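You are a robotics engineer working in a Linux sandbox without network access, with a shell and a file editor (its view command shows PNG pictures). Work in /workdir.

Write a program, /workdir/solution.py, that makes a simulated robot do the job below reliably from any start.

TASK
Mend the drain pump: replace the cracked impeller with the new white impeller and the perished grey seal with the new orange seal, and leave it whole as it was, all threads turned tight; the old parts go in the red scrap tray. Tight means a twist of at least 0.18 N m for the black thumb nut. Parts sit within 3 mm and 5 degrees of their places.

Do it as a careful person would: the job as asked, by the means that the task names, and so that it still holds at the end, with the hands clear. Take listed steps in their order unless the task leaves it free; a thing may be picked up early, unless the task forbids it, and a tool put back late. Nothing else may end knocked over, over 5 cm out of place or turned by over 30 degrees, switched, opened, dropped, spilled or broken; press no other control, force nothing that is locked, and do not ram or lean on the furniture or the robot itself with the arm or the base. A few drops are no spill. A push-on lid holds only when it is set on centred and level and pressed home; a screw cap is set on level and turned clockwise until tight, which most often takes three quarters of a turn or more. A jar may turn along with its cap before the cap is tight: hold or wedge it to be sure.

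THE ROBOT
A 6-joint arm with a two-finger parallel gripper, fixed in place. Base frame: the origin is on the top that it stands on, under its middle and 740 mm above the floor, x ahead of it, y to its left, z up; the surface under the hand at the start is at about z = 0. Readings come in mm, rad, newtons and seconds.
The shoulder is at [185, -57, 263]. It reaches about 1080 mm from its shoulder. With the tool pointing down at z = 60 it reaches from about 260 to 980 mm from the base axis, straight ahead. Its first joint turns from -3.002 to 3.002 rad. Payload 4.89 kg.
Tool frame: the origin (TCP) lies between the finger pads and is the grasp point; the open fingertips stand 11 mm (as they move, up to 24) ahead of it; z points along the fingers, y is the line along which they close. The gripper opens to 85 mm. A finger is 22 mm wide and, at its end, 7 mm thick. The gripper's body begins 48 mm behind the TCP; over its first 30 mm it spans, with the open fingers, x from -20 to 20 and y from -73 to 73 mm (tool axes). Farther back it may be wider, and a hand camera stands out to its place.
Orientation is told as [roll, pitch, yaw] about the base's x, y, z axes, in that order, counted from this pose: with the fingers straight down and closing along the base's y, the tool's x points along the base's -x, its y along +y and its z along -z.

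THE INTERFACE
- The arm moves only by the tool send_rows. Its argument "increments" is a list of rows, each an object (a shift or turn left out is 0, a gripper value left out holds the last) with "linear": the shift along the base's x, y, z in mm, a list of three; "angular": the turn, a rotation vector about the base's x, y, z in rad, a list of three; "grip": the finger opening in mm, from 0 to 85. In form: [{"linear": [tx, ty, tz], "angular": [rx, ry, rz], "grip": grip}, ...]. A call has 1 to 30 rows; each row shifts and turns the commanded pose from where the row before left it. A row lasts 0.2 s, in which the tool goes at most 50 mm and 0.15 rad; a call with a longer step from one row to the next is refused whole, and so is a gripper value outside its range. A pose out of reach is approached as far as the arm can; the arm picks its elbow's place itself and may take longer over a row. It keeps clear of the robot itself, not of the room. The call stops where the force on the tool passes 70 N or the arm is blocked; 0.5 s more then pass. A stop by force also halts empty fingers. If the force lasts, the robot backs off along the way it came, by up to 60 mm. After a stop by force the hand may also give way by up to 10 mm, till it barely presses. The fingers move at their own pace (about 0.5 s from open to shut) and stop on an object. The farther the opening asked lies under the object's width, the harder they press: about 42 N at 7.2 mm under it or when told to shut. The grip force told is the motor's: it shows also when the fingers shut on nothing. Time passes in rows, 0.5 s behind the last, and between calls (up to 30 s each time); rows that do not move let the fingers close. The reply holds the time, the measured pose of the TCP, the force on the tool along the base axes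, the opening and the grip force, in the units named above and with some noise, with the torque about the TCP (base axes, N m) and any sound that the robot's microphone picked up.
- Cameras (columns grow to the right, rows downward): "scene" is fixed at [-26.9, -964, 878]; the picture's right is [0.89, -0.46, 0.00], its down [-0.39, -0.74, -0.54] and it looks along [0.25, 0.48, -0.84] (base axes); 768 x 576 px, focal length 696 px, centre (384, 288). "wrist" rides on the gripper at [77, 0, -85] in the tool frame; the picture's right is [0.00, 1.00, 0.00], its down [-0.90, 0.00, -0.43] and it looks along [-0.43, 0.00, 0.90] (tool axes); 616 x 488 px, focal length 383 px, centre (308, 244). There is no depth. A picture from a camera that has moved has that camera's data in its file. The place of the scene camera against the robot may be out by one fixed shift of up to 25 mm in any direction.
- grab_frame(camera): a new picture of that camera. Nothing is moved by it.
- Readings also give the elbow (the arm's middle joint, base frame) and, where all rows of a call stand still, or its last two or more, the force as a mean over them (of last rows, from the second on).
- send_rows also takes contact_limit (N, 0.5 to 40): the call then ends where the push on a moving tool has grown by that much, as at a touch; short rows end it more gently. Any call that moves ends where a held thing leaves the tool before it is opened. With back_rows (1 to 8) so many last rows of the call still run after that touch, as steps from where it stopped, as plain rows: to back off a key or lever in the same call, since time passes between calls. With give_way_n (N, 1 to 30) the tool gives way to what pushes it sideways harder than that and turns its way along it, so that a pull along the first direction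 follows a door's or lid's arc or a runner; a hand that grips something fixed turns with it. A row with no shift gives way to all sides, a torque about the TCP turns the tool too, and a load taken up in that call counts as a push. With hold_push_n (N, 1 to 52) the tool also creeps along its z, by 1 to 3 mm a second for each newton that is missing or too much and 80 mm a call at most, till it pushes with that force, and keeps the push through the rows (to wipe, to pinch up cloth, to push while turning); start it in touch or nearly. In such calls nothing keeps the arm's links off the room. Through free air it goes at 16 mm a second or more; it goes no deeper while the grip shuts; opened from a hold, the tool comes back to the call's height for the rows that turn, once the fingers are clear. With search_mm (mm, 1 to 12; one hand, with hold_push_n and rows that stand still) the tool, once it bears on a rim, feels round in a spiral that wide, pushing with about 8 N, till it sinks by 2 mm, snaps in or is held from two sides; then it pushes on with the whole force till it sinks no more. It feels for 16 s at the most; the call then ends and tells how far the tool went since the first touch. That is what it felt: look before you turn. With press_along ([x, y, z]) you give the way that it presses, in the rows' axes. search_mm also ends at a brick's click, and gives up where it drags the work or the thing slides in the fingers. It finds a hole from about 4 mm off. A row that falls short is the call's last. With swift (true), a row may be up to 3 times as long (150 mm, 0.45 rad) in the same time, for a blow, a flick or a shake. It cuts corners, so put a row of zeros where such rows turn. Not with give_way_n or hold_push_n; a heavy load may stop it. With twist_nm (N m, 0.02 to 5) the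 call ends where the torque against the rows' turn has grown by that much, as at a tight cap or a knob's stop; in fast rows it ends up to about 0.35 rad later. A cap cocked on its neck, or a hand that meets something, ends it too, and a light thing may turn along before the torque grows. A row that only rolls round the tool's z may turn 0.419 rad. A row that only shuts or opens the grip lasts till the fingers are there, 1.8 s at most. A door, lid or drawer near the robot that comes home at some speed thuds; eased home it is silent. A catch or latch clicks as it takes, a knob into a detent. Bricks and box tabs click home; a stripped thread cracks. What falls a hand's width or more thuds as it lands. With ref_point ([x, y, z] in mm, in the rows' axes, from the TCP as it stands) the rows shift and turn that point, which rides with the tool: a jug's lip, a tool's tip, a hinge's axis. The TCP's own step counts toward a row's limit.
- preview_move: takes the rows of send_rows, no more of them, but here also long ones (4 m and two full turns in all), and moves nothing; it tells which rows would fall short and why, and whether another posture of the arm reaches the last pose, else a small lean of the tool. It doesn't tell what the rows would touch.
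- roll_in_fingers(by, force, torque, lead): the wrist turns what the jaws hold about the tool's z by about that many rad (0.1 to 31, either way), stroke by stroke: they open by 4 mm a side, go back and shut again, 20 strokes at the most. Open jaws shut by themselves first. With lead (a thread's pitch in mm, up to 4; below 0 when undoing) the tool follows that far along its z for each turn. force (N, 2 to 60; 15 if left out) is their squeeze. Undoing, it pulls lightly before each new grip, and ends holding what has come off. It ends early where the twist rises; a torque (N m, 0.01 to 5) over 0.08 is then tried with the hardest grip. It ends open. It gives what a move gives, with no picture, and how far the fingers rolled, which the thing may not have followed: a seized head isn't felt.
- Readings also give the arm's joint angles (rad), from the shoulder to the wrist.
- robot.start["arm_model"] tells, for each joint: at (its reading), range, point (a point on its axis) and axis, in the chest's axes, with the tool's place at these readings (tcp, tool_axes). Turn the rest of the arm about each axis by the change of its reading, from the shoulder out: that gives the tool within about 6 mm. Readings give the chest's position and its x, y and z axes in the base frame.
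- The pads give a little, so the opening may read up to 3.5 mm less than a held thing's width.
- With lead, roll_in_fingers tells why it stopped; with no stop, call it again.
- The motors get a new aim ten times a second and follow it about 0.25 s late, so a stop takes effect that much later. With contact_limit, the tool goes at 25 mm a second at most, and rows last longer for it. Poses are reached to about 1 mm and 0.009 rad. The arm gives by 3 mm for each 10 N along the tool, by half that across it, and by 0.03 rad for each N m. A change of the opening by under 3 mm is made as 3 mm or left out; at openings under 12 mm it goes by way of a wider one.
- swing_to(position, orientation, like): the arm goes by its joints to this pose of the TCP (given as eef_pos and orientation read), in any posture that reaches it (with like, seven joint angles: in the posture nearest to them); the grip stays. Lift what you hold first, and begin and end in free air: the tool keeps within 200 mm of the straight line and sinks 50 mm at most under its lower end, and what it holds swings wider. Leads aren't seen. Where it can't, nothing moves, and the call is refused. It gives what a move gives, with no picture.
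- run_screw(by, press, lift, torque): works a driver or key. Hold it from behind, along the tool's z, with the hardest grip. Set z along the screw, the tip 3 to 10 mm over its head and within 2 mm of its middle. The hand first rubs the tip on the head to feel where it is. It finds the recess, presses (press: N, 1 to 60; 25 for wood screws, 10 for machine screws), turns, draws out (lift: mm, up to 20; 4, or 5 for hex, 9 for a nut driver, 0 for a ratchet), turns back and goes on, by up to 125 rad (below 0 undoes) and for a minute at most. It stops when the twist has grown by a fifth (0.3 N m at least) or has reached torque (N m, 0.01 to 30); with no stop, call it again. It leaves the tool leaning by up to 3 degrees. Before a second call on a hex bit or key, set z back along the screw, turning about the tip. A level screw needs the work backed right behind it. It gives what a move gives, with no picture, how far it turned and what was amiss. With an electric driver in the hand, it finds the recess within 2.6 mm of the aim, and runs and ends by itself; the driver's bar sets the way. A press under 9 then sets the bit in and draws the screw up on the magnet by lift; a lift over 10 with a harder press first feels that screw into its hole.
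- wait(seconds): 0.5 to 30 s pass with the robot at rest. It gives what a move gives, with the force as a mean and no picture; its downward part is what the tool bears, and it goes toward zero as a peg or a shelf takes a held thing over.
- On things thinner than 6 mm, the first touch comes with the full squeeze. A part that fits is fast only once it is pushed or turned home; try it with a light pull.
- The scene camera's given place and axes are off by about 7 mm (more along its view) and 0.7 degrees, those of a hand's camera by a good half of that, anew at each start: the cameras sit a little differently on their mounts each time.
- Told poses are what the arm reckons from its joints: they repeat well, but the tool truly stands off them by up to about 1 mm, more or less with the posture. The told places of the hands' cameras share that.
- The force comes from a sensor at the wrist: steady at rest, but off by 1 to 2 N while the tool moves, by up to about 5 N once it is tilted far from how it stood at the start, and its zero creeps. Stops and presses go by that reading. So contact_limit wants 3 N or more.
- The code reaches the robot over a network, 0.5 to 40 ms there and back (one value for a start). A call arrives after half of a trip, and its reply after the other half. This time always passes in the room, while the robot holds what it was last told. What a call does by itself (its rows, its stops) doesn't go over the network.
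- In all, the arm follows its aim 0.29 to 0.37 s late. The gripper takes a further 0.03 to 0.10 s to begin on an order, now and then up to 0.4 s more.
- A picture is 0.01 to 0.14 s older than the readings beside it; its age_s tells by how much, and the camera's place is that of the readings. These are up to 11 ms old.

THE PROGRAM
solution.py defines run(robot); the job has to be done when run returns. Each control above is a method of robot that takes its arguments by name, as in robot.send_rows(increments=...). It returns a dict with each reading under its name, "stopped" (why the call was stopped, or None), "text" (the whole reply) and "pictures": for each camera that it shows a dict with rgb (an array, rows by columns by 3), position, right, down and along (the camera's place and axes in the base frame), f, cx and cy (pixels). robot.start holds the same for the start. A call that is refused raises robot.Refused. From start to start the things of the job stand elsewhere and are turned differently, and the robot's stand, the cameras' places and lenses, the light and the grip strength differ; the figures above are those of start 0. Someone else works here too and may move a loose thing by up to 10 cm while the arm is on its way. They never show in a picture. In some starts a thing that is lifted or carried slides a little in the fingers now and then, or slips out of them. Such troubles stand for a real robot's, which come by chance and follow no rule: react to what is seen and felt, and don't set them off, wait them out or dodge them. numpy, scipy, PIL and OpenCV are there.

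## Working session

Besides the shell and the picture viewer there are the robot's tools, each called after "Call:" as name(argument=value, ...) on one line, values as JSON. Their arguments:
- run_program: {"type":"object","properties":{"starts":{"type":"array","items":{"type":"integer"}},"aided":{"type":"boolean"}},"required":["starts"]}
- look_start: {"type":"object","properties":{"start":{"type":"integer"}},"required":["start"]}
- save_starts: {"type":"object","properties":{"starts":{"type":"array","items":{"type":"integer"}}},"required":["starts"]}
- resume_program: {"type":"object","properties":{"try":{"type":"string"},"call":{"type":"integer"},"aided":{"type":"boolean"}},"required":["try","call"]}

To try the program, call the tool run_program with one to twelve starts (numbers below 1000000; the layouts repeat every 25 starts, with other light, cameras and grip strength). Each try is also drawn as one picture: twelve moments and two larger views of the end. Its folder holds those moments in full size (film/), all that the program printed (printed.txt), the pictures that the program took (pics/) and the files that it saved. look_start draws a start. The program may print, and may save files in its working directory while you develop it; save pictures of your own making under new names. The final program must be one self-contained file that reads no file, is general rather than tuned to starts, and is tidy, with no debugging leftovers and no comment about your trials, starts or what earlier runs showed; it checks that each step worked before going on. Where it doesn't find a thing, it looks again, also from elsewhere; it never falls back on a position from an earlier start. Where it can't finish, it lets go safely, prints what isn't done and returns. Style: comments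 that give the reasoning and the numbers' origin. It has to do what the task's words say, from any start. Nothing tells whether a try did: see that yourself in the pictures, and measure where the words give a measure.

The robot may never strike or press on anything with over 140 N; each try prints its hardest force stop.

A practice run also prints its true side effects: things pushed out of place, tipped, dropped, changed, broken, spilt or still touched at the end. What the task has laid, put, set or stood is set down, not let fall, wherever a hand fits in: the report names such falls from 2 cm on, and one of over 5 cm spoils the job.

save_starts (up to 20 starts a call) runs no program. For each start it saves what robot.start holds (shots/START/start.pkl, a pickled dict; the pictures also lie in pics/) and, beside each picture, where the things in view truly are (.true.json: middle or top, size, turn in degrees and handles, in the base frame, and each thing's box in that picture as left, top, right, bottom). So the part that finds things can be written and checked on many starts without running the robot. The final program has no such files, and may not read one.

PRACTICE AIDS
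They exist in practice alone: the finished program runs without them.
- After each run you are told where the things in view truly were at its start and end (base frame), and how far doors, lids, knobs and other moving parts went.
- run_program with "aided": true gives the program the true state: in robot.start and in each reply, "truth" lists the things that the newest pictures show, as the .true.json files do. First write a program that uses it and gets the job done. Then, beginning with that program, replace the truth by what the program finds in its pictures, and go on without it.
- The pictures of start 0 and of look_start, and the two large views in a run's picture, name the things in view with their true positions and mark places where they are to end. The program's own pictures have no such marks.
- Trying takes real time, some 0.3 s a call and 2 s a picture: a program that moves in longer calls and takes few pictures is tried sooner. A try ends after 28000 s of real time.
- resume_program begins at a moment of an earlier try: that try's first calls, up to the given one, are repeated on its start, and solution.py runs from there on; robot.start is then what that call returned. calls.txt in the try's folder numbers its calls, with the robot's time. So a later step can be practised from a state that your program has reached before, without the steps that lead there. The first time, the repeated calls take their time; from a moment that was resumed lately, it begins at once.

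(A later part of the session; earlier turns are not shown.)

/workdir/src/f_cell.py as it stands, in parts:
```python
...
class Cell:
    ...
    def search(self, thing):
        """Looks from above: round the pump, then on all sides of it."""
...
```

```bash
cd /workdir && cat > /tmp/st.py <<'E'
import re,glob,sys
for d in sorted(glob.glob('/workdir/runs/'+sys.argv[1])):
    L=open(d+'/log.txt').read().split('\n')
    tw=[];z=None
    for i,l in enumerate(L):
        if '> wrench' in l: cur=l.split('wrench')[1].strip()
        if '> regrip' in l:
            for k in range(i,0,-1):
                m=re.search(r'Tz(\S+)',L[k])
                if m: z=float(m[1]); break
        if 'twist_nm' in l and 'torque grew' in l:
            tw.append('%.2f'%(float(re.search(r'Tz(\S+)',l)[1])-z))
    srch=sum('search_mm' in l for l in L)
    ins=[]; cur=None
    for l in L:
        if '> insert' in l: ins.append(0); cur=True
        elif '> let_go' in l: cur=None
        elif cur and '> line_up' in l: ins[-1]+=1
    F=max(max(abs(float(x)) for x in m.split(',')) for m in re.findall(r' F\[(.*?)\]','\n'.join(L)))
    heard=set(re.findall(r"'heard': (.*?)[,}]",'\n'.join(L)))
    print(d[-11:],'twists',tw[-6:],'search',srch,'attempts',ins,'maxF',F,heard)
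E
python3 /tmp/st.py '02[567]*' | cut -c1-260
```

```text
025_start25 twists ['-0.11', '-0.10', '-0.15', '-0.14', '-0.12', '-0.13'] search 3 attempts [1, 1, 4, 1, 1] maxF 47.25 {"'pop'", "'snap'"}
025_start26 twists ['-0.09', '-0.10', '-0.40', '-0.22', '-0.34', '-0.22'] search 1 attempts [1, 1, 1, 2, 1] maxF 48.97 {"'pop'", "'snap'"}
025_start27 twists ['-0.18', '-0.17', '-0.45', '-0.25', '-0.46', '-0.25'] search 1 attempts [1, 1, 1, 2, 2] maxF 47.73 {"'pop'", "'snap'"}
025_start28 twists ['-0.14', '-0.11', '-0.28', '-0.27', '-0.26', '-0.36'] search 3 attempts [1, 2, 1, 2, 2] maxF 47.26 {"'pop'", "'snap'"}
025_start29 twists ['-0.11', '-0.15', '-0.37', '-0.20', '-0.30', '-0.10'] search 0 attempts [1, 2, 1, 1, 1] maxF 47.2 {"'pop'", "'snap'"}
025_start30 twists ['-0.18', '-0.11', '-0.27', '-0.19', '-0.26', '-0.24'] search 1 attempts [1, 2, 1, 2, 1] maxF 47.69 {"'pop'", "'snap'"}
025_start31 twists ['-0.08', '-0.10', '-0.46', '-0.27', '-0.46', '-0.24'] search 1 attempts [1, 2, 2, 2, 2] maxF 48.59 {"'pop'", "'snap'"}
025_start37 twists ['-0.13', '-0.06', '-0.22', '-0.24', '-0.22', '-0.17'] search 2 attempts [1, 2, 1, 2, 2] maxF 47.27 {"'pop'", "'snap'"}
025_start39 twists ['-0.19', '-0.11', '-0.16', '-0.31', '-0.15', '-0.30'] search 0 attempts [1, 1, 2, 1, 1] maxF 48.79 {"'pop'", "'snap'"}
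025_start40 twists ['-0.15', '-0.10', '-0.28', '-0.20', '-0.25', '-0.23'] search 0 attempts [1, 1, 1, 1, 1] maxF 49.39 {"'pop'", "'snap'"}
025_start43 twists ['-0.14', '-0.13', '-0.41', '-0.31', '-0.31', '-0.32'] search 0 attempts [1, 1, 2, 1, 1] maxF 48.69 {"'pop'", "'snap'"}
025_start47 twists ['-0.14', '-0.11', '-0.27', '-0.32', '-0.30', '-0.29'] search 0 attempts [1, 2, 1, 1, 1] maxF 47.57 {"'pop'", "'snap'"}
026_start25 twists ['-0.21', '-0.11', '-0.42', '-0.35', '-0.36', '-0.27'] search 1 attempts [1, 1, 1, 1, 2] maxF 47.56 {"'pop'", "'snap'"}
026_start32 twists ['-0.10', '-0.07', '-0.20', '-0.19', '-0.31', '-0.20'] search 1 attempts [1, 2, 1, 2, 1] maxF 48.45 {"'pop'", "'snap'"}
026_start33 twists ['-0.10', '-0.08', '-0.21', '-0.15', '-0.24', '-0.25'] search 0 attempts [1, 1, 1, 1, 1] maxF 47.39 {"'pop'", "'snap'"}
026_start34 twists ['-0.18', '-0.09', '-0.34', '-0.24', '-0.35', '-0.25'] search 0 attempts [1, 1, 1, 1, 1] maxF 47.8 {"'pop'", "'snap'"}
026_start35 twists ['-0.10', '-0.11', '-0.48', '-0.30', '-0.50', '-0.31'] search 1 attempts [1, 1, 1, 2, 1] maxF 48.47 {"'pop'", "'snap'"}
026_start36 twists ['-0.04', '-0.11', '-0.32', '-0.12', '-0.38', '-0.22'] search 0 attempts [1, 2, 1, 1, 2] maxF 47.41 {"'pop'", "'snap'"}
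026_start38 twists ['-0.11', '-0.11', '-0.16', '-0.25', '-0.30', '-0.02'] search 1 attempts [1, 1, 1, 1, 2] maxF 47.17 {"'pop'", "'snap'"}
026_start39 twists ['-0.18', '-0.11', '-0.41', '-0.25', '-0.32', '-0.11'] search 0 attempts [1, 1, 1, 1, 1] maxF 49.04 {"'pop'", "'snap'"}
026_start41 twists ['-0.13', '-0.11', '-0.33', '-0.19', '-0.32', '-0.09'] search 0 attempts [1, 1, 1, 1, 1] maxF 49.2 {"'pop'", "'snap'"}
026_start42 twists ['-0.16', '-0.08', '-0.34', '-0.18', '-0.35', '-0.26'] search 1 attempts [1, 1, 1, 1, 2] maxF 47.17 {"'pop'", "'snap'"}
026_start43 twists ['-0.21', '-0.12', '-0.42', '-0.17', '-0.42', '-0.24'] search 0 attempts [1, 1, 1, 1, 1] maxF 49.38 {"'pop'", "'snap'"}
026_start44 twists ['-0.15', '-0.12', '-0.19', '-0.19', '-0.28', '-0.15'] search 1 attempts [1, 1, 1, 1, 2] maxF 48.49 {"'pop'", "'snap'"}
027_start45 twists ['-0.21', '-0.13', '-0.37', '-0.30', '-0.37', '-0.25'] search 1 attempts [1, 1, 1, 1, 2] maxF 47.69 {"'pop'", "'snap'"}
027_start46 twists ['-0.17', '-0.17', '-0.27', '-0.11', '-0.33', '-0.09'] search 2 attempts [2, 2, 1, 1, 2] maxF 47.66 {"'pop'", "'snap'"}
027_start48 twists ['-0.14', '-0.13', '-0.48', '-0.25', '-0.37', '-0.26'] search 0 attempts [1, 1, 1, 1, 1] maxF 48.26 {"'pop'", "'snap'"}
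027_start49 twists ['-0.11', '-0.09', '-0.33', '-0.15', '-0.34', '-0.32'] search 0 attempts [1, 2, 1, 2, 1] maxF 47.99 {"'pop'", "'snap'"}
027_start50 twists ['-0.12', '-0.08', '-0.35', '-0.18', '-0.44', '-0.15'] search 0 attempts [1, 1, 1, 1, 2] maxF 49.08 {"'pop'", "'snap'"}
027_start51 twists ['-0.16', '-0.08', '-0.24', '-0.23', '-0.21', '-0.22'] search 0 attempts [1, 1, 2, 1, 2] maxF 48.07 {"'pop'", "'snap'"}
027_start52 twists ['-0.17', '-0.11', '-0.44', '-0.19', '-0.29', '-0.27'] search 0 attempts [1, 1, 1, 1, 1] maxF 47.6 {"'pop'", "'snap'"}
027_start53 twists ['-0.20', '-0.16', '-0.23', '-0.20', '-0.18', '-0.19'] search 0 attempts [1, 1, 1, 1, 2] maxF 48.46 {"'pop'", "'snap'"}
027_start54 twists ['-0.08', '-0.08', '-0.32', '-0.24', '-0.35', '-0.23'] search 0 attempts [1, 1, 1, 2, 1] maxF 49.78 {"'pop'", "'snap'"}
027_start55 twists ['-0.10', '-0.07', '-0.33', '-0.17', '-0.33', '-0.24'] search 0 attempts [1, 1, 1, 1, 2] maxF 47.45 {"'pop'", "'snap'"}
027_start56 twists ['-0.15', '-0.16', '-0.47', '-0.11', '-0.33', '-0.20'] search 2 attempts [1, 1, 1, 2, 2] maxF 48.59 {"'pop'", "'snap'"}
027_start57 twists ['-0.18', '-0.13', '-0.36', '-0.15', '-0.36', '-0.35'] search 0 attempts [1, 2, 1, 1, 1] maxF 47.95 {"'pop'", "'snap'"}
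```

```bash
cd /workdir && for r in 026_start38 027_start46; do echo == $r; n=$(grep -n '> tighten' runs/$r/log.txt | cut -d: -f1); tail -n +$n runs/$r/log.txt | grep -v -E '= fit|picture|follow|line_up|lower|on_seat|reach_nut' | sed -E 's/^ *([0-9]+) +([0-9.]+) w *[0-9]+ +/\1 \2 /; s/, /,/g' | cut -c1-210 | head -75; done
```

```text
== 026_start38
512 796.7 > tighten 
512 796.7 > wrench first thumb nut 0.15 0.15
513 798.0 . 3r [300.0,-372.9,201.1] [-0.005,0.0,2.128] F[0.4,-0.6,0.1] Tz-0.01 g38.1/0 j2.85   
514 804.6 . 30r [270.6,-448.1,200.3] [0.005,-0.002,0.014] F[0.6,-0.1,0.1] Tz0.02 g38.1/0 j-1.42   
515 807.4 . 11r [256.4,-473.4,201.1] [0.004,0.0,1.403] F[1.0,0.0,-0.6] Tz0.00 g38.1/0 j-2.84   
516 808.7 . 2r [257.7,-473.1,181.8] [0.003,0.0,1.412] F[0.1,-0.2,0.2] Tz0.02 g38.1/0 j-2.85  {'contact_limit': 10} 
518 810.9 . 7r [258.1,-472.3,155.4] [-0.003,0.0,1.412] F[0.5,-0.5,-0.1] Tz0.02 g38.1/0 j-2.85  {'contact_limit': 5.0} 
519 811.9 . 2r [257.2,-471.9,150.0] [-0.003,0.001,1.412] F[0.5,-0.6,0.2] Tz0.00 g38.1/0 j-2.85  {'contact_limit': 5.0} 
520 812.9 . 2r [257.8,-473.2,148.1] [0.005,-0.002,1.412] F[-0.1,-0.5,0.1] Tz0.03 g38.1/0 j-2.85  {'contact_limit': 5.0} 
520 812.9 > regrip first thumb nut -2.85 -1
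521 813.7 . 1r [258.1,-472.1,145.9] [-0.005,0.002,1.403] F[-0.1,-0.7,0.1] Tz0.02 g38.1/0 j-2.84   
522 814.7 . 1r [257.6,-472.1,146.0] [-0.004,0.002,1.403] F[-1.58,-0.81,0.58] Tz0.02 g26.4/49 j-2.84   
523 817.3 . 10r [257.6,-472.0,146.0] [-0.005,0.004,1.403] F[-2.59,-0.83,0.92] Tz0.03 g26.4/49 j-2.85   
524 823.7 . 30r [257.4,-472.9,145.4] [-0.007,0.002,-2.736] F[0.3,-0.5,-0.2] Tz-0.08 g26.4/49 j1.30 in row 29: the torque grew by the amount asked; the  {'twist_nm': 0.15} 
525 824.7 . 1r [257.4,-472.9,145.4] [-0.007,0.002,-2.728] F[0.42,-0.44,-0.02] Tz0.02 g38.1/0 j1.29   
525 824.7 > wrench second thumb nut 0.15 0.15
526 825.9 . 3r [257.4,-472.6,201.2] [-0.005,0.002,-2.728] F[0.3,-0.3,-0.3] Tz0.00 g38.1/0 j1.29   
527 832.5 . 30r [298.3,-377.2,201.0] [-0.005,-0.004,1.405] F[0.4,-0.8,0.0] Tz0.01 g38.1/0 j-2.72   
528 833.5 . 2r [300.1,-374.0,201.2] [-0.005,0.003,1.54] F[0.4,-1.0,0.0] Tz0.02 g38.1/0 j-2.85   
529 834.9 . 2r [299.1,-372.7,181.9] [0.003,0.0,1.539] F[0.2,-0.3,-0.3] Tz0.03 g38.1/0 j-2.85  {'contact_limit': 10} 
531 837.0 . 7r [299.3,-374.3,156.5] [0.003,0.0,1.539] F[0.3,-0.8,-0.1] Tz0.02 g38.1/0 j-2.85  {'contact_limit': 5.0} 
532 838.1 . 2r [300.4,-374.9,152.5] [0.004,0.0,1.548] F[-0.4,-0.2,0.4] Tz0.02 g38.1/0 j-2.85  {'contact_limit': 5.0} 
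533 839.3 . 3r [299.2,-373.9,148.2] [-0.009,-0.005,1.539] F[0.6,-0.8,0.3] Tz0.02 g38.1/0 j-2.85  {'contact_limit': 5.0} 
533 839.3 > regrip second thumb nut -2.85 -1
534 840.1 . 1r [299.3,-373.8,146.1] [0.003,0.0,1.548] F[0.4,-0.8,-0.1] Tz0.03 g38.1/0 j-2.85   
535 841.1 . 1r [299.9,-373.8,146.4] [0.002,0.0,1.548] F[2.55,-0.72,0.56] Tz0.01 g26.9/49 j-2.85   
536 843.7 . 10r [299.9,-373.8,146.4] [0.002,0.0,1.548] F[2.97,-0.65,0.7] Tz0.01 g26.9/49 j-2.85   
537 850.6 . 30r [299.9,-373.1,146.2] [-0.003,0.002,-1.176] F[0.7,-0.7,-0.5] Tz-0.09 g26.9/48 j-0.13 in row 20: the torque grew by the amount asked; the  {'twist_nm': 0.15} 
538 851.6 . 1r [299.9,-373.1,146.1] [-0.002,0.002,-1.176] F[0.11,-0.43,-0.14] Tz0.02 g37.6/0 j-0.13   
538 851.6 > wrench first thumb nut 0.25 0.04
539 852.8 . 3r [300.1,-372.5,200.7] [-0.003,0.002,-1.176] F[0.5,-0.7,-0.2] Tz0.02 g37.6/0 j-0.13   
540 857.4 . 20r [256.9,-473.2,200.4] [0.002,-0.004,1.415] F[0.3,-0.2,-0.2] Tz0.00 g37.6/0 j-2.85   
541 858.8 . 2r [256.6,-473.9,182.1] [-0.004,0.005,1.405] F[0.1,-0.1,0.1] Tz0.03 g37.6/0 j-2.85  {'contact_limit': 10} 
543 860.9 . 7r [257.7,-473.4,156.1] [0.005,0.004,1.407] F[0.0,-0.9,0.0] Tz0.03 g37.6/0 j-2.84  {'contact_limit': 5.0} 
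544 861.9 . 2r [257.5,-473.4,151.8] [0.002,-0.006,1.416] F[0.7,-0.8,0.0] Tz0.01 g37.6/0 j-2.85  {'contact_limit': 5.0} 
545 863.1 . 3r [256.7,-472.9,148.4] [-0.007,-0.003,1.407] F[0.4,-0.8,0.3] Tz0.01 g37.6/0 j-2.85  {'contact_limit': 5.0} 
545 863.1 > regrip first thumb nut -2.85 -1
546 863.9 . 1r [257.6,-473.5,146.5] [0.005,0.005,1.407] F[0.5,-0.5,0.3] Tz0.02 g37.6/0 j-2.84   
547 864.9 . 1r [257.7,-473.6,145.8] [0.005,0.005,1.408] F[-0.05,-0.68,0.68] Tz0.18 g26.4/49 j-2.85   
548 867.5 . 10r [257.7,-473.6,145.8] [0.005,0.005,1.41] F[-0.55,-0.63,0.71] Tz0.22 g26.4/49 j-2.85   
549 872.3 . 30r [256.8,-473.3,145.5] [0.002,0.005,0.817] F[0.1,0.0,-0.1] Tz-0.15 g26.4/49 j-2.25 in row 16: the torque grew by the amount asked; the  {'twist_nm': 0.45999999999999996} 
550 873.3 . 1r [256.8,-473.3,145.5] [0.002,0.005,0.817] F[0.19,-0.14,0.02] Tz0.02 g38.1/0 j-2.26   
550 873.3 > wrench second thumb nut 0.25 0.04
551 874.5 . 3r [256.7,-472.8,201.1] [0.002,0.005,0.819] F[0.2,-0.6,-0.7] Tz0.01 g38.1/0 j-2.26   
552 876.5 . 7r [299.9,-375.0,201.3] [-0.002,-0.002,1.546] F[0.2,-1.1,-0.4] Tz0.01 g38.1/0 j-2.85   
553 877.9 . 2r [299.2,-373.6,182.0] [0.002,0.005,1.538] F[0.2,-0.4,0.2] Tz0.01 g38.1/0 j-2.84  {'contact_limit': 10} 
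555 880.0 . 7r [300.1,-373.4,155.9] [0.0,-0.005,1.547] F[0.3,0.1,1.0] Tz0.02 g38.1/0 j-2.85  {'contact_limit': 5.0} 
556 881.1 . 2r [299.7,-374.4,150.8] [0.002,0.003,1.538] F[0.3,-0.3,0.4] Tz0.02 g38.1/0 j-2.84  {'contact_limit': 5.0} 
557 882.1 . 2r [300.0,-374.0,147.7] [0.0,-0.005,1.546] F[0.4,-0.4,0.1] Tz0.03 g38.1/0 j-2.85  {'contact_limit': 5.0} 
557 882.1 > regrip second thumb nut -2.85 -1
558 882.9 . 1r [298.9,-373.4,146.8] [0.002,0.003,1.538] F[0.0,-0.8,0.2] Tz0.02 g38.1/0 j-2.85   
559 883.7 . 1r [299.9,-374.0,145.8] [-0.005,0.007,1.546] F[0.0,-0.5,0.1] Tz0.02 g38.1/0 j-2.85   
560 884.7 . 1r [299.6,-374.1,145.9] [-0.009,0.0,1.546] F[-0.66,-0.7,0.54] Tz0.05 g26.9/49 j-2.86   
561 887.3 . 10r [299.5,-374.1,145.9] [-0.01,0.0,1.548] F[-0.69,-0.72,0.57] Tz0.06 g26.9/49 j-2.86   
562 895.2 . 30r [299.5,-373.9,145.5] [0.002,0.002,0.681] F[0.6,0.8,2.3] Tz-0.22 g26.9/49 j-1.99 in row 23: the torque grew by the amount asked; the  {'twist_nm': 0.28} 
563 896.6 . 1r [299.4,-373.9,145.5] [0.002,0.001,0.689] F[0.75,-0.32,0.27] Tz0.02 g37.6/0 j-2.00   
563 896.6 > wrench first thumb nut 0.30 0.04
564 897.8 . 3r [299.5,-373.8,200.4] [0.002,0.003,0.689] F[0.0,-0.2,-0.1] Tz0.02 g37.6/0 j-2.00   
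565 899.8 . 7r [257.3,-473.2,200.0] [0.0,-0.002,1.407] F[0.7,-0.6,0.2] Tz0.02 g37.6/0 j-2.85   
566 901.2 . 2r [257.4,-473.3,182.6] [0.0,0.0,1.405] F[0.0,-0.4,0.1] Tz0.01 g37.6/0 j-2.85  {'contact_limit': 10} 
568 903.3 . 7r [257.4,-473.2,155.8] [0.0,0.0,1.413] F[-0.1,-0.7,0.0] Tz0.03 g37.6/0 j-2.85  {'contact_limit': 5.0} 
569 904.3 . 2r [257.0,-473.8,151.5] [0.0,0.0,1.413] F[0.0,-0.4,0.4] Tz0.02 g37.6/0 j-2.85  {'contact_limit': 5.0} 
570 905.5 . 3r [257.1,-473.6,148.0] [0.0,0.0,1.405] F[0.5,-0.6,0.0] Tz0.02 g37.6/0 j-2.85  {'contact_limit': 5.0} 
570 905.5 > regrip first thumb nut -2.85 -1
571 906.3 . 1r [257.1,-473.9,146.2] [0.0,0.0,1.405] F[0.7,-0.6,0.6] Tz0.03 g37.6/0 j-2.85   
572 907.3 . 1r [257.3,-474.0,146.3] [0.0,0.0,1.412] F[1.11,-0.47,0.54] Tz0.10 g26.0/49 j-2.85   
573 909.9 . 10r [257.3,-474.0,146.3] [0.0,0.0,1.414] F[1.55,-0.6,0.76] Tz0.00 g26.0/49 j-2.85   
574 910.9 . 30r [257.2,-474.0,146.3] [0.0,0.0,1.379] F[0.1,-0.4,0.4] Tz-0.28 g26.0/49 j-2.82 in row 3: the torque grew by the amount asked; the c {'twist_nm': 0.3} 
575 912.0 . 1r [257.2,-474.0,146.3] [0.0,0.0,1.393] F[0.2,-0.48,0.34] Tz0.03 g38.1/0 j-2.83   
575 912.0 > wrench second thumb nut 0.30 0.04
576 913.2 . 3r [257.3,-473.5,199.8] [0.0,0.0,1.393] F[0.8,-0.7,-0.5] Tz0.01 g38.1/0 j-2.83   
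577 914.6 . 4r [299.8,-374.8,200.1] [-0.002,-0.002,1.539] F[0.2,-0.8,0.2] Tz0.01 g38.1/0 j-2.85   
578 915.9 . 2r [299.2,-373.9,182.4] [-0.002,-0.002,1.539] F[-0.1,-1.1,0.2] Tz0.03 g38.1/0 j-2.85  {'contact_limit': 10} 
580 918.0 . 7r [299.6,-374.1,156.2] [0.002,0.003,1.546] F[0.6,-0.5,-0.1] Tz0.01 g38.1/0 j-2.85  {'contact_limit': 5.0} 
581 919.0 . 2r [300.0,-373.0,151.3] [0.002,0.003,1.546] F[0.2,-0.3,0.0] Tz0.02 g38.1/0 j-2.85  {'contact_limit': 5.0} 
== 027_start46
493 790.9 > tighten 
493 790.9 > wrench first thumb nut 0.15 0.15
494 792.1 . 3r [329.7,-359.5,200.6] [0.002,0.003,2.206] F[0.0,-0.1,-0.1] Tz-0.02 g37.6/0 j2.85   
495 798.8 . 30r [326.7,-437.9,199.9] [-0.002,-0.002,0.035] F[0.2,0.2,0.0] Tz-0.01 g37.6/0 j-1.32   
496 801.8 . 12r [323.1,-468.3,199.8] [0.002,-0.003,1.539] F[0.6,0.0,0.0] Tz0.00 g37.6/0 j-2.85   
497 803.1 . 2r [323.4,-466.3,182.7] [-0.002,0.009,1.538] F[0.4,-0.2,0.4] Tz0.01 g37.6/0 j-2.85  {'contact_limit': 10} 
499 805.3 . 7r [323.5,-467.2,156.9] [0.001,-0.005,1.547] F[0.3,-0.5,0.3] Tz0.00 g37.6/0 j-2.86  {'contact_limit': 5.0} 
500 806.3 . 2r [323.4,-467.4,151.3] [-0.007,0.0,1.536] F[0.1,-0.3,0.5] Tz0.01 g37.6/0 j-2.85  {'contact_limit': 5.0} 
501 807.3 . 2r [322.8,-466.9,148.6] [0.005,0.003,1.536] F[0.2,-0.5,0.0] Tz0.01 g37.6/0 j-2.84  {'contact_limit': 5.0} 
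501 807.3 > regrip first thumb nut -2.85 -1
502 808.1 . 1r [322.8,-467.1,145.4] [0.002,-0.005,1.545] F[-0.1,0.1,0.5] Tz0.01 g37.6/0 j-2.85   
503 808.9 . 1r [322.7,-466.9,146.5] [-0.002,0.007,1.536] F[0.0,-0.2,0.1] Tz0.00 g37.6/0 j-2.85   
504 809.9 . 1r [322.7,-466.9,146.6] [-0.002,0.007,1.536] F[-0.3,-0.07,0.72] Tz-0.01 g26.8/43 j-2.85   
505 812.5 . 10r [322.7,-466.9,146.6] [-0.002,0.007,1.536] F[-0.48,-0.14,0.81] Tz0.00 g26.8/42 j-2.85   
506 819.0 . 30r [322.6,-467.2,145.9] [0.0,0.001,-2.667] F[-0.4,-0.9,-0.3] Tz-0.16 g26.8/43 j1.35 in row 29: the torque grew by the amount asked; the  {'twist_nm': 0.15} 
507 820.0 . 1r [322.6,-467.2,145.9] [-0.002,0.002,-2.655] F[-0.03,-0.11,0.12] Tz-0.01 g37.6/0 j1.34   
507 820.0 > wrench second thumb nut 0.15 0.15
508 821.3 . 3r [322.5,-467.1,200.7] [-0.002,0.002,-2.655] F[0.1,-0.5,0.0] Tz-0.02 g37.6/0 j1.34   
509 827.9 . 30r [330.1,-363.0,200.5] [0.0,0.0,1.484] F[0.3,-0.7,0.1] Tz0.01 g37.6/0 j-2.72   
510 828.9 . 2r [329.9,-359.2,200.3] [0.0,0.0,1.616] F[0.4,-0.3,0.3] Tz-0.01 g37.6/0 j-2.85   
511 830.2 . 2r [329.9,-359.2,182.1] [0.0,-0.002,1.625] F[0.0,-0.7,0.0] Tz0.01 g37.6/0 j-2.85  {'contact_limit': 10} 
513 832.4 . 7r [330.1,-360.5,156.7] [0.004,0.002,1.62] F[0.0,0.0,0.4] Tz0.01 g37.6/0 j-2.85  {'contact_limit': 5.0} 
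514 833.4 . 2r [330.5,-359.6,151.3] [0.0,-0.002,1.616] F[0.0,0.0,0.4] Tz0.01 g37.6/0 j-2.85  {'contact_limit': 5.0} 
515 834.6 . 3r [329.2,-360.0,148.4] [0.0,-0.002,1.625] F[0.1,-0.2,0.0] Tz0.00 g37.6/0 j-2.86  {'contact_limit': 5.0} 
515 834.6 > regrip second thumb nut -2.85 -1
516 835.4 . 1r [330.8,-359.9,146.0] [-0.007,0.004,1.616] F[0.1,0.1,0.0] Tz0.00 g37.6/0 j-2.85   
517 836.2 . 1r [329.9,-359.4,146.0] [0.005,0.007,1.625] F[0.1,0.1,0.2] Tz0.01 g37.6/0 j-2.85   
518 837.2 . 1r [329.6,-359.4,146.0] [0.002,0.0,1.625] F[-0.6,0.09,0.34] Tz0.03 g26.8/43 j-2.85   
519 839.9 . 10r [329.6,-359.4,146.0] [0.002,0.0,1.625] F[-1.23,0.3,0.2] Tz0.02 g26.8/43 j-2.85   
520 847.6 . 30r [329.6,-359.6,145.5] [0.0,0.0,-1.59] F[0.0,0.5,1.9] Tz-0.17 g26.8/42 j0.36 in row 22: the torque grew by the amount asked; the  {'twist_nm': 0.16999999999999998} 
521 848.6 . 1r [329.7,-359.5,145.3] [0.0,0.0,-1.588] F[0.44,-0.06,-0.09] Tz0.00 g38.4/0 j0.36   
521 848.6 > wrench first thumb nut 0.25 0.04
522 849.8 . 3r [329.6,-359.3,200.4] [0.0,0.0,-1.588] F[-0.2,-0.4,-0.6] Tz-0.01 g38.4/0 j0.36   
523 855.2 . 24r [323.6,-467.7,199.7] [-0.004,0.0,1.545] F[0.4,0.1,-0.1] Tz0.00 g38.4/0 j-2.85   
524 856.5 . 2r [323.5,-467.8,182.3] [0.005,-0.005,1.534] F[0.1,-0.2,0.5] Tz0.01 g38.4/0 j-2.84  {'contact_limit': 10} 
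526 858.7 . 7r [323.2,-467.6,157.1] [0.001,0.005,1.543] F[-0.2,-0.3,-0.1] Tz0.01 g38.4/0 j-2.85  {'contact_limit': 5.0} 
527 859.7 . 2r [322.9,-466.4,152.3] [-0.004,-0.002,1.534] F[0.0,0.0,0.2] Tz0.02 g38.4/0 j-2.85  {'contact_limit': 5.0} 
528 860.9 . 3r [323.2,-467.4,148.7] [0.002,0.005,1.543] F[0.5,-0.4,0.0] Tz0.01 g38.4/0 j-2.85  {'contact_limit': 5.0} 
528 860.9 > regrip first thumb nut -2.85 -1
529 861.7 . 1r [323.5,-467.5,145.5] [-0.003,-0.002,1.543] F[-0.3,0.1,0.1] Tz0.01 g38.4/0 j-2.85   
530 862.5 . 1r [323.4,-467.5,145.5] [0.005,-0.005,1.534] F[0.1,-0.3,0.5] Tz0.01 g38.4/0 j-2.84   
531 863.4 . 1r [323.5,-467.5,146.8] [0.002,0.005,1.543] F[0.0,-0.3,-0.1] Tz0.00 g38.4/0 j-2.85   
532 864.4 . 1r [322.9,-467.3,146.9] [0.003,0.007,1.543] F[-1.78,-0.17,0.64] Tz0.16 g26.8/43 j-2.85   
533 867.0 . 10r [322.9,-467.3,146.9] [0.003,0.005,1.545] F[-2.76,-0.26,0.67] Tz0.02 g26.8/43 j-2.85   
534 867.9 . 30r [322.8,-467.4,146.9] [0.002,0.005,1.529] F[0.2,-0.8,0.1] Tz-0.26 g26.8/43 j-2.84 in row 2: the torque grew by the amount asked; the c {'twist_nm': 0.26} 
535 868.9 . 1r [322.9,-467.3,146.9] [0.002,0.005,1.537] F[0.13,-0.3,0.11] Tz-0.01 g37.6/0 j-2.85   
535 868.9 > wrench second thumb nut 0.25 0.04
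536 870.1 . 3r [322.9,-467.2,201.1] [0.002,0.005,1.537] F[0.2,-0.3,-0.4] Tz-0.01 g37.6/0 j-2.85   
537 871.5 . 4r [329.7,-359.6,199.9] [0.003,0.004,1.626] F[0.4,-0.1,0.2] Tz0.01 g37.6/0 j-2.85   
538 872.9 . 2r [330.8,-359.6,182.5] [0.0,-0.005,1.618] F[-0.2,-0.3,-0.1] Tz0.02 g37.6/0 j-2.85  {'contact_limit': 10} 
540 875.0 . 7r [330.0,-359.2,155.5] [-0.002,0.004,1.625] F[0.1,-0.2,-0.1] Tz0.01 g37.6/0 j-2.85  {'contact_limit': 5.0} 
541 876.0 . 2r [330.1,-360.6,150.1] [0.005,-0.002,1.618] F[0.2,-0.3,0.3] Tz0.02 g37.6/0 j-2.85  {'contact_limit': 5.0} 
542 877.0 . 2r [329.8,-359.1,148.2] [-0.002,0.003,1.616] F[0.1,-0.1,0.2] Tz0.00 g37.6/0 j-2.85  {'contact_limit': 5.0} 
542 877.0 > regrip second thumb nut -2.85 -1
543 877.8 . 1r [330.6,-359.9,146.2] [-0.007,-0.003,1.625] F[-0.1,-0.3,0.3] Tz0.01 g37.6/0 j-2.86   
544 878.6 . 1r [329.7,-359.0,145.8] [0.005,-0.002,1.625] F[0.3,-0.3,-0.2] Tz0.02 g37.6/0 j-2.85   
545 879.5 . 1r [330.1,-360.5,145.7] [-0.003,0.004,1.616] F[0.3,0.4,-0.1] Tz0.01 g37.6/0 j-2.85   
546 880.5 . 1r [329.7,-360.5,145.7] [-0.002,0.004,1.618] F[-1.34,-0.03,0.33] Tz0.17 g26.4/43 j-2.85   
547 883.1 . 10r [329.8,-360.5,145.7] [0.0,0.004,1.618] F[-2.19,-0.21,0.63] Tz0.07 g26.4/43 j-2.85   
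548 889.8 . 30r [329.4,-360.3,145.9] [0.003,0.007,1.101] F[-0.5,-0.4,0.3] Tz-0.11 g26.4/43 j-2.33 in row 14: the torque grew by the amount asked; the  {'twist_nm': 0.32} 
549 890.8 . 1r [329.4,-360.3,145.8] [0.003,0.007,1.11] F[0.05,-0.19,0.12] Tz0.00 g38.4/0 j-2.34   
549 890.8 > wrench first thumb nut 0.30 0.04
550 892.0 . 3r [329.2,-360.3,201.1] [0.003,0.007,1.11] F[0.0,-0.2,-0.3] Tz-0.01 g38.4/0 j-2.34   
551 893.6 . 5r [323.5,-467.3,201.3] [0.002,-0.005,1.539] F[0.2,-0.1,-0.3] Tz-0.01 g38.4/0 j-2.85   
552 895.0 . 2r [323.5,-467.3,181.9] [-0.002,0.007,1.54] F[0.1,-0.4,0.0] Tz0.01 g38.4/0 j-2.85  {'contact_limit': 10} 
554 897.1 . 7r [322.8,-466.9,156.7] [-0.005,-0.002,1.54] F[0.0,0.1,0.6] Tz0.01 g38.4/0 j-2.85  {'contact_limit': 5.0} 
555 898.1 . 2r [322.5,-467.8,151.8] [0.005,0.003,1.539] F[0.1,0.0,0.0] Tz0.00 g38.4/0 j-2.85  {'contact_limit': 5.0} 
556 899.3 . 3r [323.9,-467.2,149.3] [0.002,-0.005,1.539] F[0.0,-0.4,0.3] Tz0.01 g38.4/0 j-2.85  {'contact_limit': 5.0} 
556 899.3 > regrip first thumb nut -2.85 -1
557 900.1 . 1r [323.0,-466.6,146.2] [-0.007,0.0,1.539] F[0.4,-0.3,0.0] Tz0.01 g38.4/0 j-2.85   
558 901.0 . 1r [322.5,-467.8,145.0] [0.005,0.003,1.539] F[0.0,0.2,-0.4] Tz0.01 g38.4/0 j-2.85   
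559 901.8 . 1r [324.1,-467.2,146.2] [0.0,-0.003,1.539] F[-0.4,-0.2,0.0] Tz0.00 g38.4/0 j-2.85   
560 902.8 . 1r [322.7,-467.3,146.2] [0.004,-0.004,1.539] F[-2.93,-0.02,0.59] Tz0.00 g26.8/42 j-2.85   
561 905.4 . 10r [322.7,-467.3,146.2] [0.004,-0.005,1.541] F[-3.77,0.07,0.81] Tz0.03 g26.8/43 j-2.85   
562 906.4 . 30r [322.7,-467.2,146.2] [0.002,0.0,1.516] F[0.0,0.0,-0.5] Tz-0.32 g26.8/43 j-2.83 in row 3: the torque grew by the amount asked; the c {'twist_nm': 0.32} 
```

```bash
cd /workdir && cat > /tmp/st2.py <<'E'
import re,glob,sys
for d in sorted(glob.glob('/workdir/runs/'+sys.argv[1])):
    L=open(d+'/log.txt').read().split('\n')
    out=[]
    on=False
    for i,l in enumerate(L):
        if '> tighten' in l: on=True
        if on and 'twist_nm' in l and 'torque grew' in l:
            g=lambda s,k: float(re.search(k+r'(-?[\d.]+)',s)[1])
            out.append('%+.2f>%+.2f(%.2f)'%(g(L[i-1],'Tz'),g(l,'Tz'),g(l,' j')-g(L[i-1],' j')))
    print(d[-11:].ljust(11),'A',' '.join(out[2::2]),' B',' '.join(out[3::2]))
E
python3 /tmp/st2.py '02[567]*' | cut -c1-260
```

```text
025_start25 A +0.08>-0.12(0.23) +0.00>-0.08(0.14)  B +0.00>-0.10(0.10) +0.00>-0.12(0.14)
025_start26 A -0.18>-0.38(0.01) +0.00>-0.32(0.02)  B -0.04>-0.20(0.61) -0.03>-0.20(0.02)
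025_start27 A -0.19>-0.43(0.07) -0.03>-0.44(0.05)  B +0.06>-0.23(0.56) -0.15>-0.23(0.06)
025_start28 A +0.31>-0.24(0.03) +0.15>-0.21(0.01)  B +0.03>-0.23(0.60) +0.14>-0.31(0.05)
025_start29 A +0.11>-0.36(0.19) -0.20>-0.29(0.21)  B -0.04>-0.19(0.54) -0.16>-0.09(0.16)
025_start30 A +0.03>-0.27(0.02) +0.09>-0.28(0.39)  B -0.23>-0.20(0.09) -0.21>-0.26(0.09)
025_start31 A -0.18>-0.47(0.15) +0.00>-0.48(0.15)  B +0.00>-0.29(1.04) +0.06>-0.26(0.44)
025_start37 A +0.02>-0.21(0.01) +0.05>-0.21(0.01)  B +0.08>-0.24(0.98) +0.13>-0.15(0.25)
025_start39 A +0.10>-0.18(0.51) +0.07>-0.16(0.01)  B +0.04>-0.33(0.73) +0.10>-0.34(0.05)
025_start40 A -0.06>-0.28(0.01) +0.05>-0.25(0.03)  B -0.04>-0.20(0.88) +0.06>-0.23(0.36)
025_start43 A -0.01>-0.42(0.04) +0.00>-0.32(0.06)  B +0.05>-0.31(1.06) -0.17>-0.34(0.03)
025_start47 A +0.16>-0.26(0.04) +0.07>-0.30(0.03)  B +0.06>-0.32(0.78) -0.16>-0.28(0.02)
026_start25 A +0.00>-0.39(0.02) -0.09>-0.32(0.03)  B -0.06>-0.33(0.23) -0.11>-0.24(0.02)
026_start32 A +0.04>-0.18(0.02) +0.03>-0.31(0.02)  B -0.01>-0.19(0.64) -0.10>-0.19(0.33)
026_start33 A +0.14>-0.19(0.41) +0.10>-0.23(0.01)  B +0.06>-0.14(0.81) -0.06>-0.23(0.03)
026_start34 A +0.16>-0.35(0.03) +0.05>-0.34(0.02)  B +0.01>-0.23(0.67) -0.03>-0.25(0.22)
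026_start35 A -0.05>-0.47(0.02) +0.02>-0.49(0.03)  B +0.05>-0.29(1.07) -0.01>-0.30(0.04)
026_start36 A +0.03>-0.32(0.02) -0.06>-0.39(0.01)  B -0.07>-0.14(0.44) -0.07>-0.23(0.26)
026_start38 A +0.22>-0.15(0.60) +0.00>-0.28(0.03)  B +0.06>-0.22(0.87) -0.02>-0.01(0.11)
026_start39 A -0.13>-0.41(0.23) +0.14>-0.34(0.26)  B +0.08>-0.25(1.01) -0.07>-0.14(0.09)
026_start41 A +0.06>-0.32(0.02) -0.08>-0.32(0.01)  B -0.03>-0.19(0.76) +0.18>-0.08(0.35)
026_start42 A -0.14>-0.33(0.20) +0.12>-0.34(0.22)  B +0.06>-0.16(0.72) +0.08>-0.25(0.24)
026_start43 A +0.09>-0.41(0.05) +0.01>-0.43(0.03)  B -0.05>-0.17(0.81) -0.07>-0.25(0.16)
026_start44 A +0.20>-0.15(0.02) +0.22>-0.25(0.04)  B +0.07>-0.14(0.82) -0.01>-0.10(0.31)
027_start45 A +0.00>-0.35(0.03) +0.12>-0.33(0.03)  B +0.10>-0.27(1.18) +0.02>-0.25(0.08)
027_start46 A +0.02>-0.26(0.01) +0.03>-0.32(0.02)  B +0.07>-0.11(0.52) +0.16>-0.07(0.85)
027_start48 A +0.11>-0.47(0.03) +0.10>-0.37(0.27)  B -0.06>-0.25(0.78) -0.18>-0.27(0.02)
027_start49 A +0.16>-0.32(0.03) -0.13>-0.34(0.02)  B +0.06>-0.15(0.61) +0.07>-0.31(0.04)
027_start50 A -0.11>-0.32(0.12) -0.07>-0.42(0.12)  B +0.05>-0.16(1.01) +0.18>-0.14(0.67)
027_start51 A +0.09>-0.20(0.01) +0.20>-0.15(0.48)  B +0.05>-0.19(0.73) -0.07>-0.19(0.05)
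027_start52 A -0.17>-0.43(0.02) +0.00>-0.28(0.17)  B +0.07>-0.17(0.82) +0.10>-0.25(0.23)
027_start53 A +0.20>-0.22(0.01) +0.07>-0.18(0.03)  B +0.01>-0.20(0.54) +0.19>-0.20(0.24)
027_start54 A +0.02>-0.28(0.01) -0.05>-0.33(0.02)  B +0.05>-0.22(0.65) +0.02>-0.22(0.23)
027_start55 A +0.02>-0.35(0.02) +0.02>-0.33(0.01)  B -0.01>-0.18(0.73) -0.08>-0.24(0.23)
027_start56 A -0.21>-0.45(0.05) -0.06>-0.31(0.08)  B +0.22>-0.09(0.55) +0.29>-0.17(0.04)
027_start57 A +0.08>-0.33(0.02) +0.09>-0.32(0.02)  B -0.09>-0.13(0.21) +0.18>-0.32(0.74)
```

```bash
cd /workdir && ls dev; ls runs | head -70 | tr '\n' ' '; for d in runs/00* runs/01*; do echo "$d $(wc -l < $d/printed.txt) $(wc -l < $d/calls.txt) $(grep -c twist_nm $d/calls.txt)"; done | awk '$4>0' | head -40
```

```text
ba.py
base.py
brief.sh
build.sh
c1.py
drop_poses.pkl
drops.pkl
e1.py
e10.py
e11.py
e12.py
e2.py
e3.py
e4.py
e5.py
e6.py
e7.py
e8.py
e9.py
faults.pkl
h1.py
h2.py
key.sh
layouts.pkl
lib.py
mont.py
show.sh
src_018
src_019
src_024
t1.py
t10.py
t11.py
t12.py
t13.py
t14.py
t15.py
t16.py
t17.py
t18.py
t19.py
t2.py
t20.py
t21.py
t22.py
t23.py
t3.py
t4.py
t5.py
t6.py
t7.py
t8.py
t9.py
trace.py
002_start1 004_start0 005_start0 006_start0 007_start0 008_start0 009_start0 010_start0 011_start0 012_start0 013_start0 014_start0 015_start0 016_start0 017_start1 017_start12 017_start14 017_start22 017_start4 017_start6 018_start0 018_start1 018_start12 018_start14 018_start4 018_start6 019_start0 019_start1 019_start10 019_start11 019_start13 019_start15 019_start2 019_start3 019_start5 019_start7 019_start8 019_start9 020_start16 020_start17 020_start18 020_start19 020_start20 020_start21 020_start22 020_start23 020_start24 021_start13 021_start16 022_start15 022_start17 022_start18 022_start19 022_start20 022_start21 022_start22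 022_start23 022_start24 022_start3 022_start8 022_start9 023_start0 023_start1 023_start10 023_start11 023_start12 023_start14 023_start2 023_start22 023_start4 bash: runs/002_start1/printed.txt: No such file or directory
bash: runs/002_start1/calls.txt: No such file or directory
grep: runs/002_start1/calls.txt: No such file or directory
```

```bash
cd /workdir && tail -22 runs/026_start38/calls.txt | cut -c1-250; ls runs/026_start38; tail -32 runs/026_start38/log.txt | cut -c1-220
```

```text
574 910.9 s send_rows
575 912.0 s send_rows
576 913.2 s send_rows
577 914.6 s send_rows
578 915.9 s send_rows
579 915.9 s grab_frame
580 918.0 s send_rows
581 919.0 s send_rows
582 920.2 s send_rows
583 921.1 s send_rows
584 921.9 s send_rows
585 922.9 s send_rows
586 925.5 s send_rows
587 927.3 s send_rows
588 928.5 s send_rows
589 929.7 s send_rows
590 933.3 s send_rows
591 934.2 s send_rows
592 934.2 s grab_frame
593 935.6 s send_rows
594 936.6 s send_rows
595 938.0 s send_rows
calls.txt
film
film.png
log.txt
pics
printed.txt
solution.py
views.pkl
 591  934.2 w2246    . 1r [278.7, -423.3, 192.8] [0.002, 0.002, -0.406] F[0.5, -0.4, 0.3] Tz0.01 g45.2/0 j-0.97  {'contact_limit': 10} 
 592  934.2 w2247    . picture wrist
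 592  934.2 w2247    > follow pump View
 592  934.2 w2247     = fit (View) Shape <278.6 -423.6 0.0 y-1.976 l0.000> -> (<278.5 -423.4 0.0 y-1.972 l0.000>, 0.82)
 592  934.2 w2247    < follow True
 592  934.2 w2247   < line_up View
 592  934.2 w2247  < view_of View
 592  934.2 w2247  > on_seat chamber View
 592  934.2 w2247   = fit (View) Shape <278.5 -423.4 75.0 y-1.972 l0.000> (0.30, 0.30, 2, 0, 0, 0) -> (<278.5 -423.8 74.5 y-1.972 l0.000>, 0.91)
 592  934.2 w2247   = fit (View) Shape <278.5 -423.8 74.5 y-1.977 l0.000> (0.30, 0.30, 0, 0, 0, 0.02) -> (<278.5 -423.8 74.5 y-1.978 l0.000>, 0.94)
 592  934.2 w2247  < on_seat <278.5 -423.8 74.5 y-1.978 l0.000>
 592  934.2 w2247  > askew chamber <278.5 -423.8 74.5 y-1.978 l0.000>
 592  934.2 w2247  < askew False
 592  934.2 w2247  > on_seat first thumb nut View
 592  934.2 w2247   = fit (View) Shape <257.4 -473.1 117.0 y-1.972 l0.000> (0.30, 0.30, 2, 0, 0, 0) -> (<257.1 -472.1 118.0 y-1.972 l0.000>, 0.81)
 592  934.2 w2247   = fit (View) Shape <257.4 -473.1 120.0 y-1.972 l0.000> (0.30, 0.30, 2, 0, 0, 0) -> (<257.2 -472.3 117.7 y-1.972 l0.000>, 0.82)
 592  934.2 w2247   = fit (View) Shape <257.4 -473.1 123.0 y-1.972 l0.000> (0.30, 0.30, 2, 0, 0, 0) -> (<257.6 -472.8 119.9 y-1.972 l0.000>, 0.46)
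 592  934.2 w2247  < on_seat <257.2 -472.3 117.7 y-1.972 l0.000>
 592  934.2 w2247  > askew first thumb nut <257.2 -472.3 117.7 y-1.972 l0.000>
 592  934.2 w2247  < askew False
 592  934.2 w2247  > on_seat second thumb nut View
 592  934.2 w2247   = fit (View) Shape <299.6 -373.7 117.0 y-1.972 l0.000> (0.30, 0.30, 2, 0, 0, 0) -> (<299.1 -373.6 117.9 y-1.972 l0.000>, 0.82)
 592  934.2 w2247   = fit (View) Shape <299.6 -373.7 120.0 y-1.972 l0.000> (0.30, 0.30, 2, 0, 0, 0) -> (<299.2 -373.6 117.8 y-1.972 l0.000>, 0.82)
 592  934.2 w2247   = fit (View) Shape <299.6 -373.7 123.0 y-1.972 l0.000> (0.30, 0.30, 2, 0, 0, 0) -> (<299.7 -373.4 120.3 y-1.972 l0.000>, 0.45)
 592  934.2 w2247  < on_seat <299.1 -373.6 117.9 y-1.972 l0.000>
 592  934.2 w2247  > askew second thumb nut <299.1 -373.6 117.9 y-1.972 l0.000>
 592  934.2 w2247  < askew False
 592  934.2 w2247 > leave 
 592  934.2 w2247  > withdraw 
 593  935.6 w2248   . 1r [278.7, -423.3, 192.8] [0.002, 0.002, -0.406] F[0.12, -0.24, 0.37] Tz0.01 g51.2/0 j-0.97   
 594  936.6 w2249   . 2r [278.5, -423.5, 200.7] [0.002, 0.002, -0.406] F[-0.1, -0.5, 0.1] Tz-0.01 g51.2/0 j-0.97   
 595  938.0 w2250  . 4r [278.6, -423.0, 299.6] [-0.001, -0.002, -0.407] F[0.4, -0.4, -0.5] Tz0.01 g51.2/0 j-0.97   
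```

```bash
cd /workdir && grep -l twist_nm dev/e*.py dev/h2.py dev/c1.py; for d in runs/00[4-9]* runs/01[0-6]* runs/021* runs/024*; do echo "$d $(wc -l < $d/printed.txt) $(grep -c -i 'torque grew' $d/printed.txt)"; done; cat dev/e12.py | head -70; cat dev/h2.py | head -40
```

```text
dev/e10.py
dev/e11.py
dev/e8.py
runs/004_start0 33 0
runs/005_start0 105 0
runs/006_start0 39 0
runs/007_start0 136 0
runs/008_start0 103 0
runs/009_start0 146 0
runs/010_start0 121 0
runs/011_start0 164 2
runs/012_start0 50 0
runs/013_start0 14 0
runs/014_start0 140 16
runs/015_start0 33 0
runs/016_start0 135 6
runs/021_start13 2 0
runs/021_start16 2 0
runs/024_start10 30 0


def run(robot):
    """Data harness: drops every part somewhere and takes pictures of it."""
    job = Job(robot); arm = job.arm
    rng = np.random.default_rng(int(abs(robot.start['eef_pos'][0] * 10)) + int(robot.start['pictures']['scene']['rgb'].sum()) % 1000)
    job.calibrate()
    for part in job.nuts + [job.chamber, job.old_impeller, job.old_seal, job.new_seal, job.new_impeller]:
        try:
            job.take_off(part) if part.where == 'pump' else job.pick_up(part)
            arm.rise(job.clear())
            kind = rng.choice(['ground', 'ground', 'pump', 'tray'] if part not in job.nuts + [job.chamber] else ['ground', 'ground', 'near'] if part in job.nuts else ['ground'])
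            if kind == 'ground': xy = job.free_places(part)[rng.integers(4)].p[:2]
            elif kind == 'pump': xy = job.pump.pose.p[:2] + rng.normal(0, 25, 2)
            elif kind == 'near': xy = job.pump.pose([rng.uniform(-90, 90), rng.choice([-1, 1]) * rng.uniform(50, 90), 0])[:2]
            else: xy = job.tray.pose.p[:2] + rng.normal(0, 35, 2)
            pitch = rng.choice([0, 0.3, 0.6, 0.9])
            arm.travel(arm.rolled(xy, job.clear() + 10, rng.uniform(-2, 2), pitch), job.clear() + 10)
            job.record(part, 'ground', upright(xy, BOARD))
            arm.grip(85, 3)
            print('DROP', part.name, kind, pitch, np.round(xy), 'call', _N[0])
            _log('DROP', part.name, kind, str(pitch), str(xy))
            for roll in sorted(ROUND_THE_WRIST, reverse=arm.roll > 0):
                arm.travel(arm.rolled(xy, 235 + 20 * math.copysign(1, abs(roll) - 1.5), roll), 200)
                job.look()
        except (Mishap, Unfinished) as trouble:
            print('trouble', part.name, trouble)
            if job.load: job.record(job.load, 'ground', upright(arm.tool.p, BOARD))
            arm.grip(85); arm.rise(220)

import re
def run(robot):
    job = Job(robot); arm = job.arm
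    print('hub', arm.hub)
    for bearing in (-1.9, -1.2, 0, 1.6):
        arm.go(arm.rolled(arm.hub + 560 * np.array([math.cos(bearing), math.sin(bearing)]), 400, 0))
        for z in (25, 110, 200, 255, 300, 350, 470):
            out = []
            for roll in (-2.8, -2.35, -1.6, -0.8, 0, 0.8, 1.6, 2.35, 2.8):
                at = lambda r: arm.rolled(arm.hub + r * np.array([math.cos(bearing), math.sin(bearing)]), z, roll)
                rows = arm.path(arm.tool, at(500), 150, 0.7); n = len(rows)
                rs = list(range(500, 180, -20))
                for a, b in zip(rs, rs[1:]): rows += arm.path(at(a), at(b), 100, 1)
                r = robot.preview_move(increments=rows).get('would fall short')
                if r:
                    k = int(re.search(r'\d+', r).group()) - n
                    out.append('%d%s' % (rs[max(0, k - 1)], 'b' if 'body' in r.split(';')[0] else 'j'))
                else: out.append('ok')
            print(bearing, z, ' '.join(out))
```

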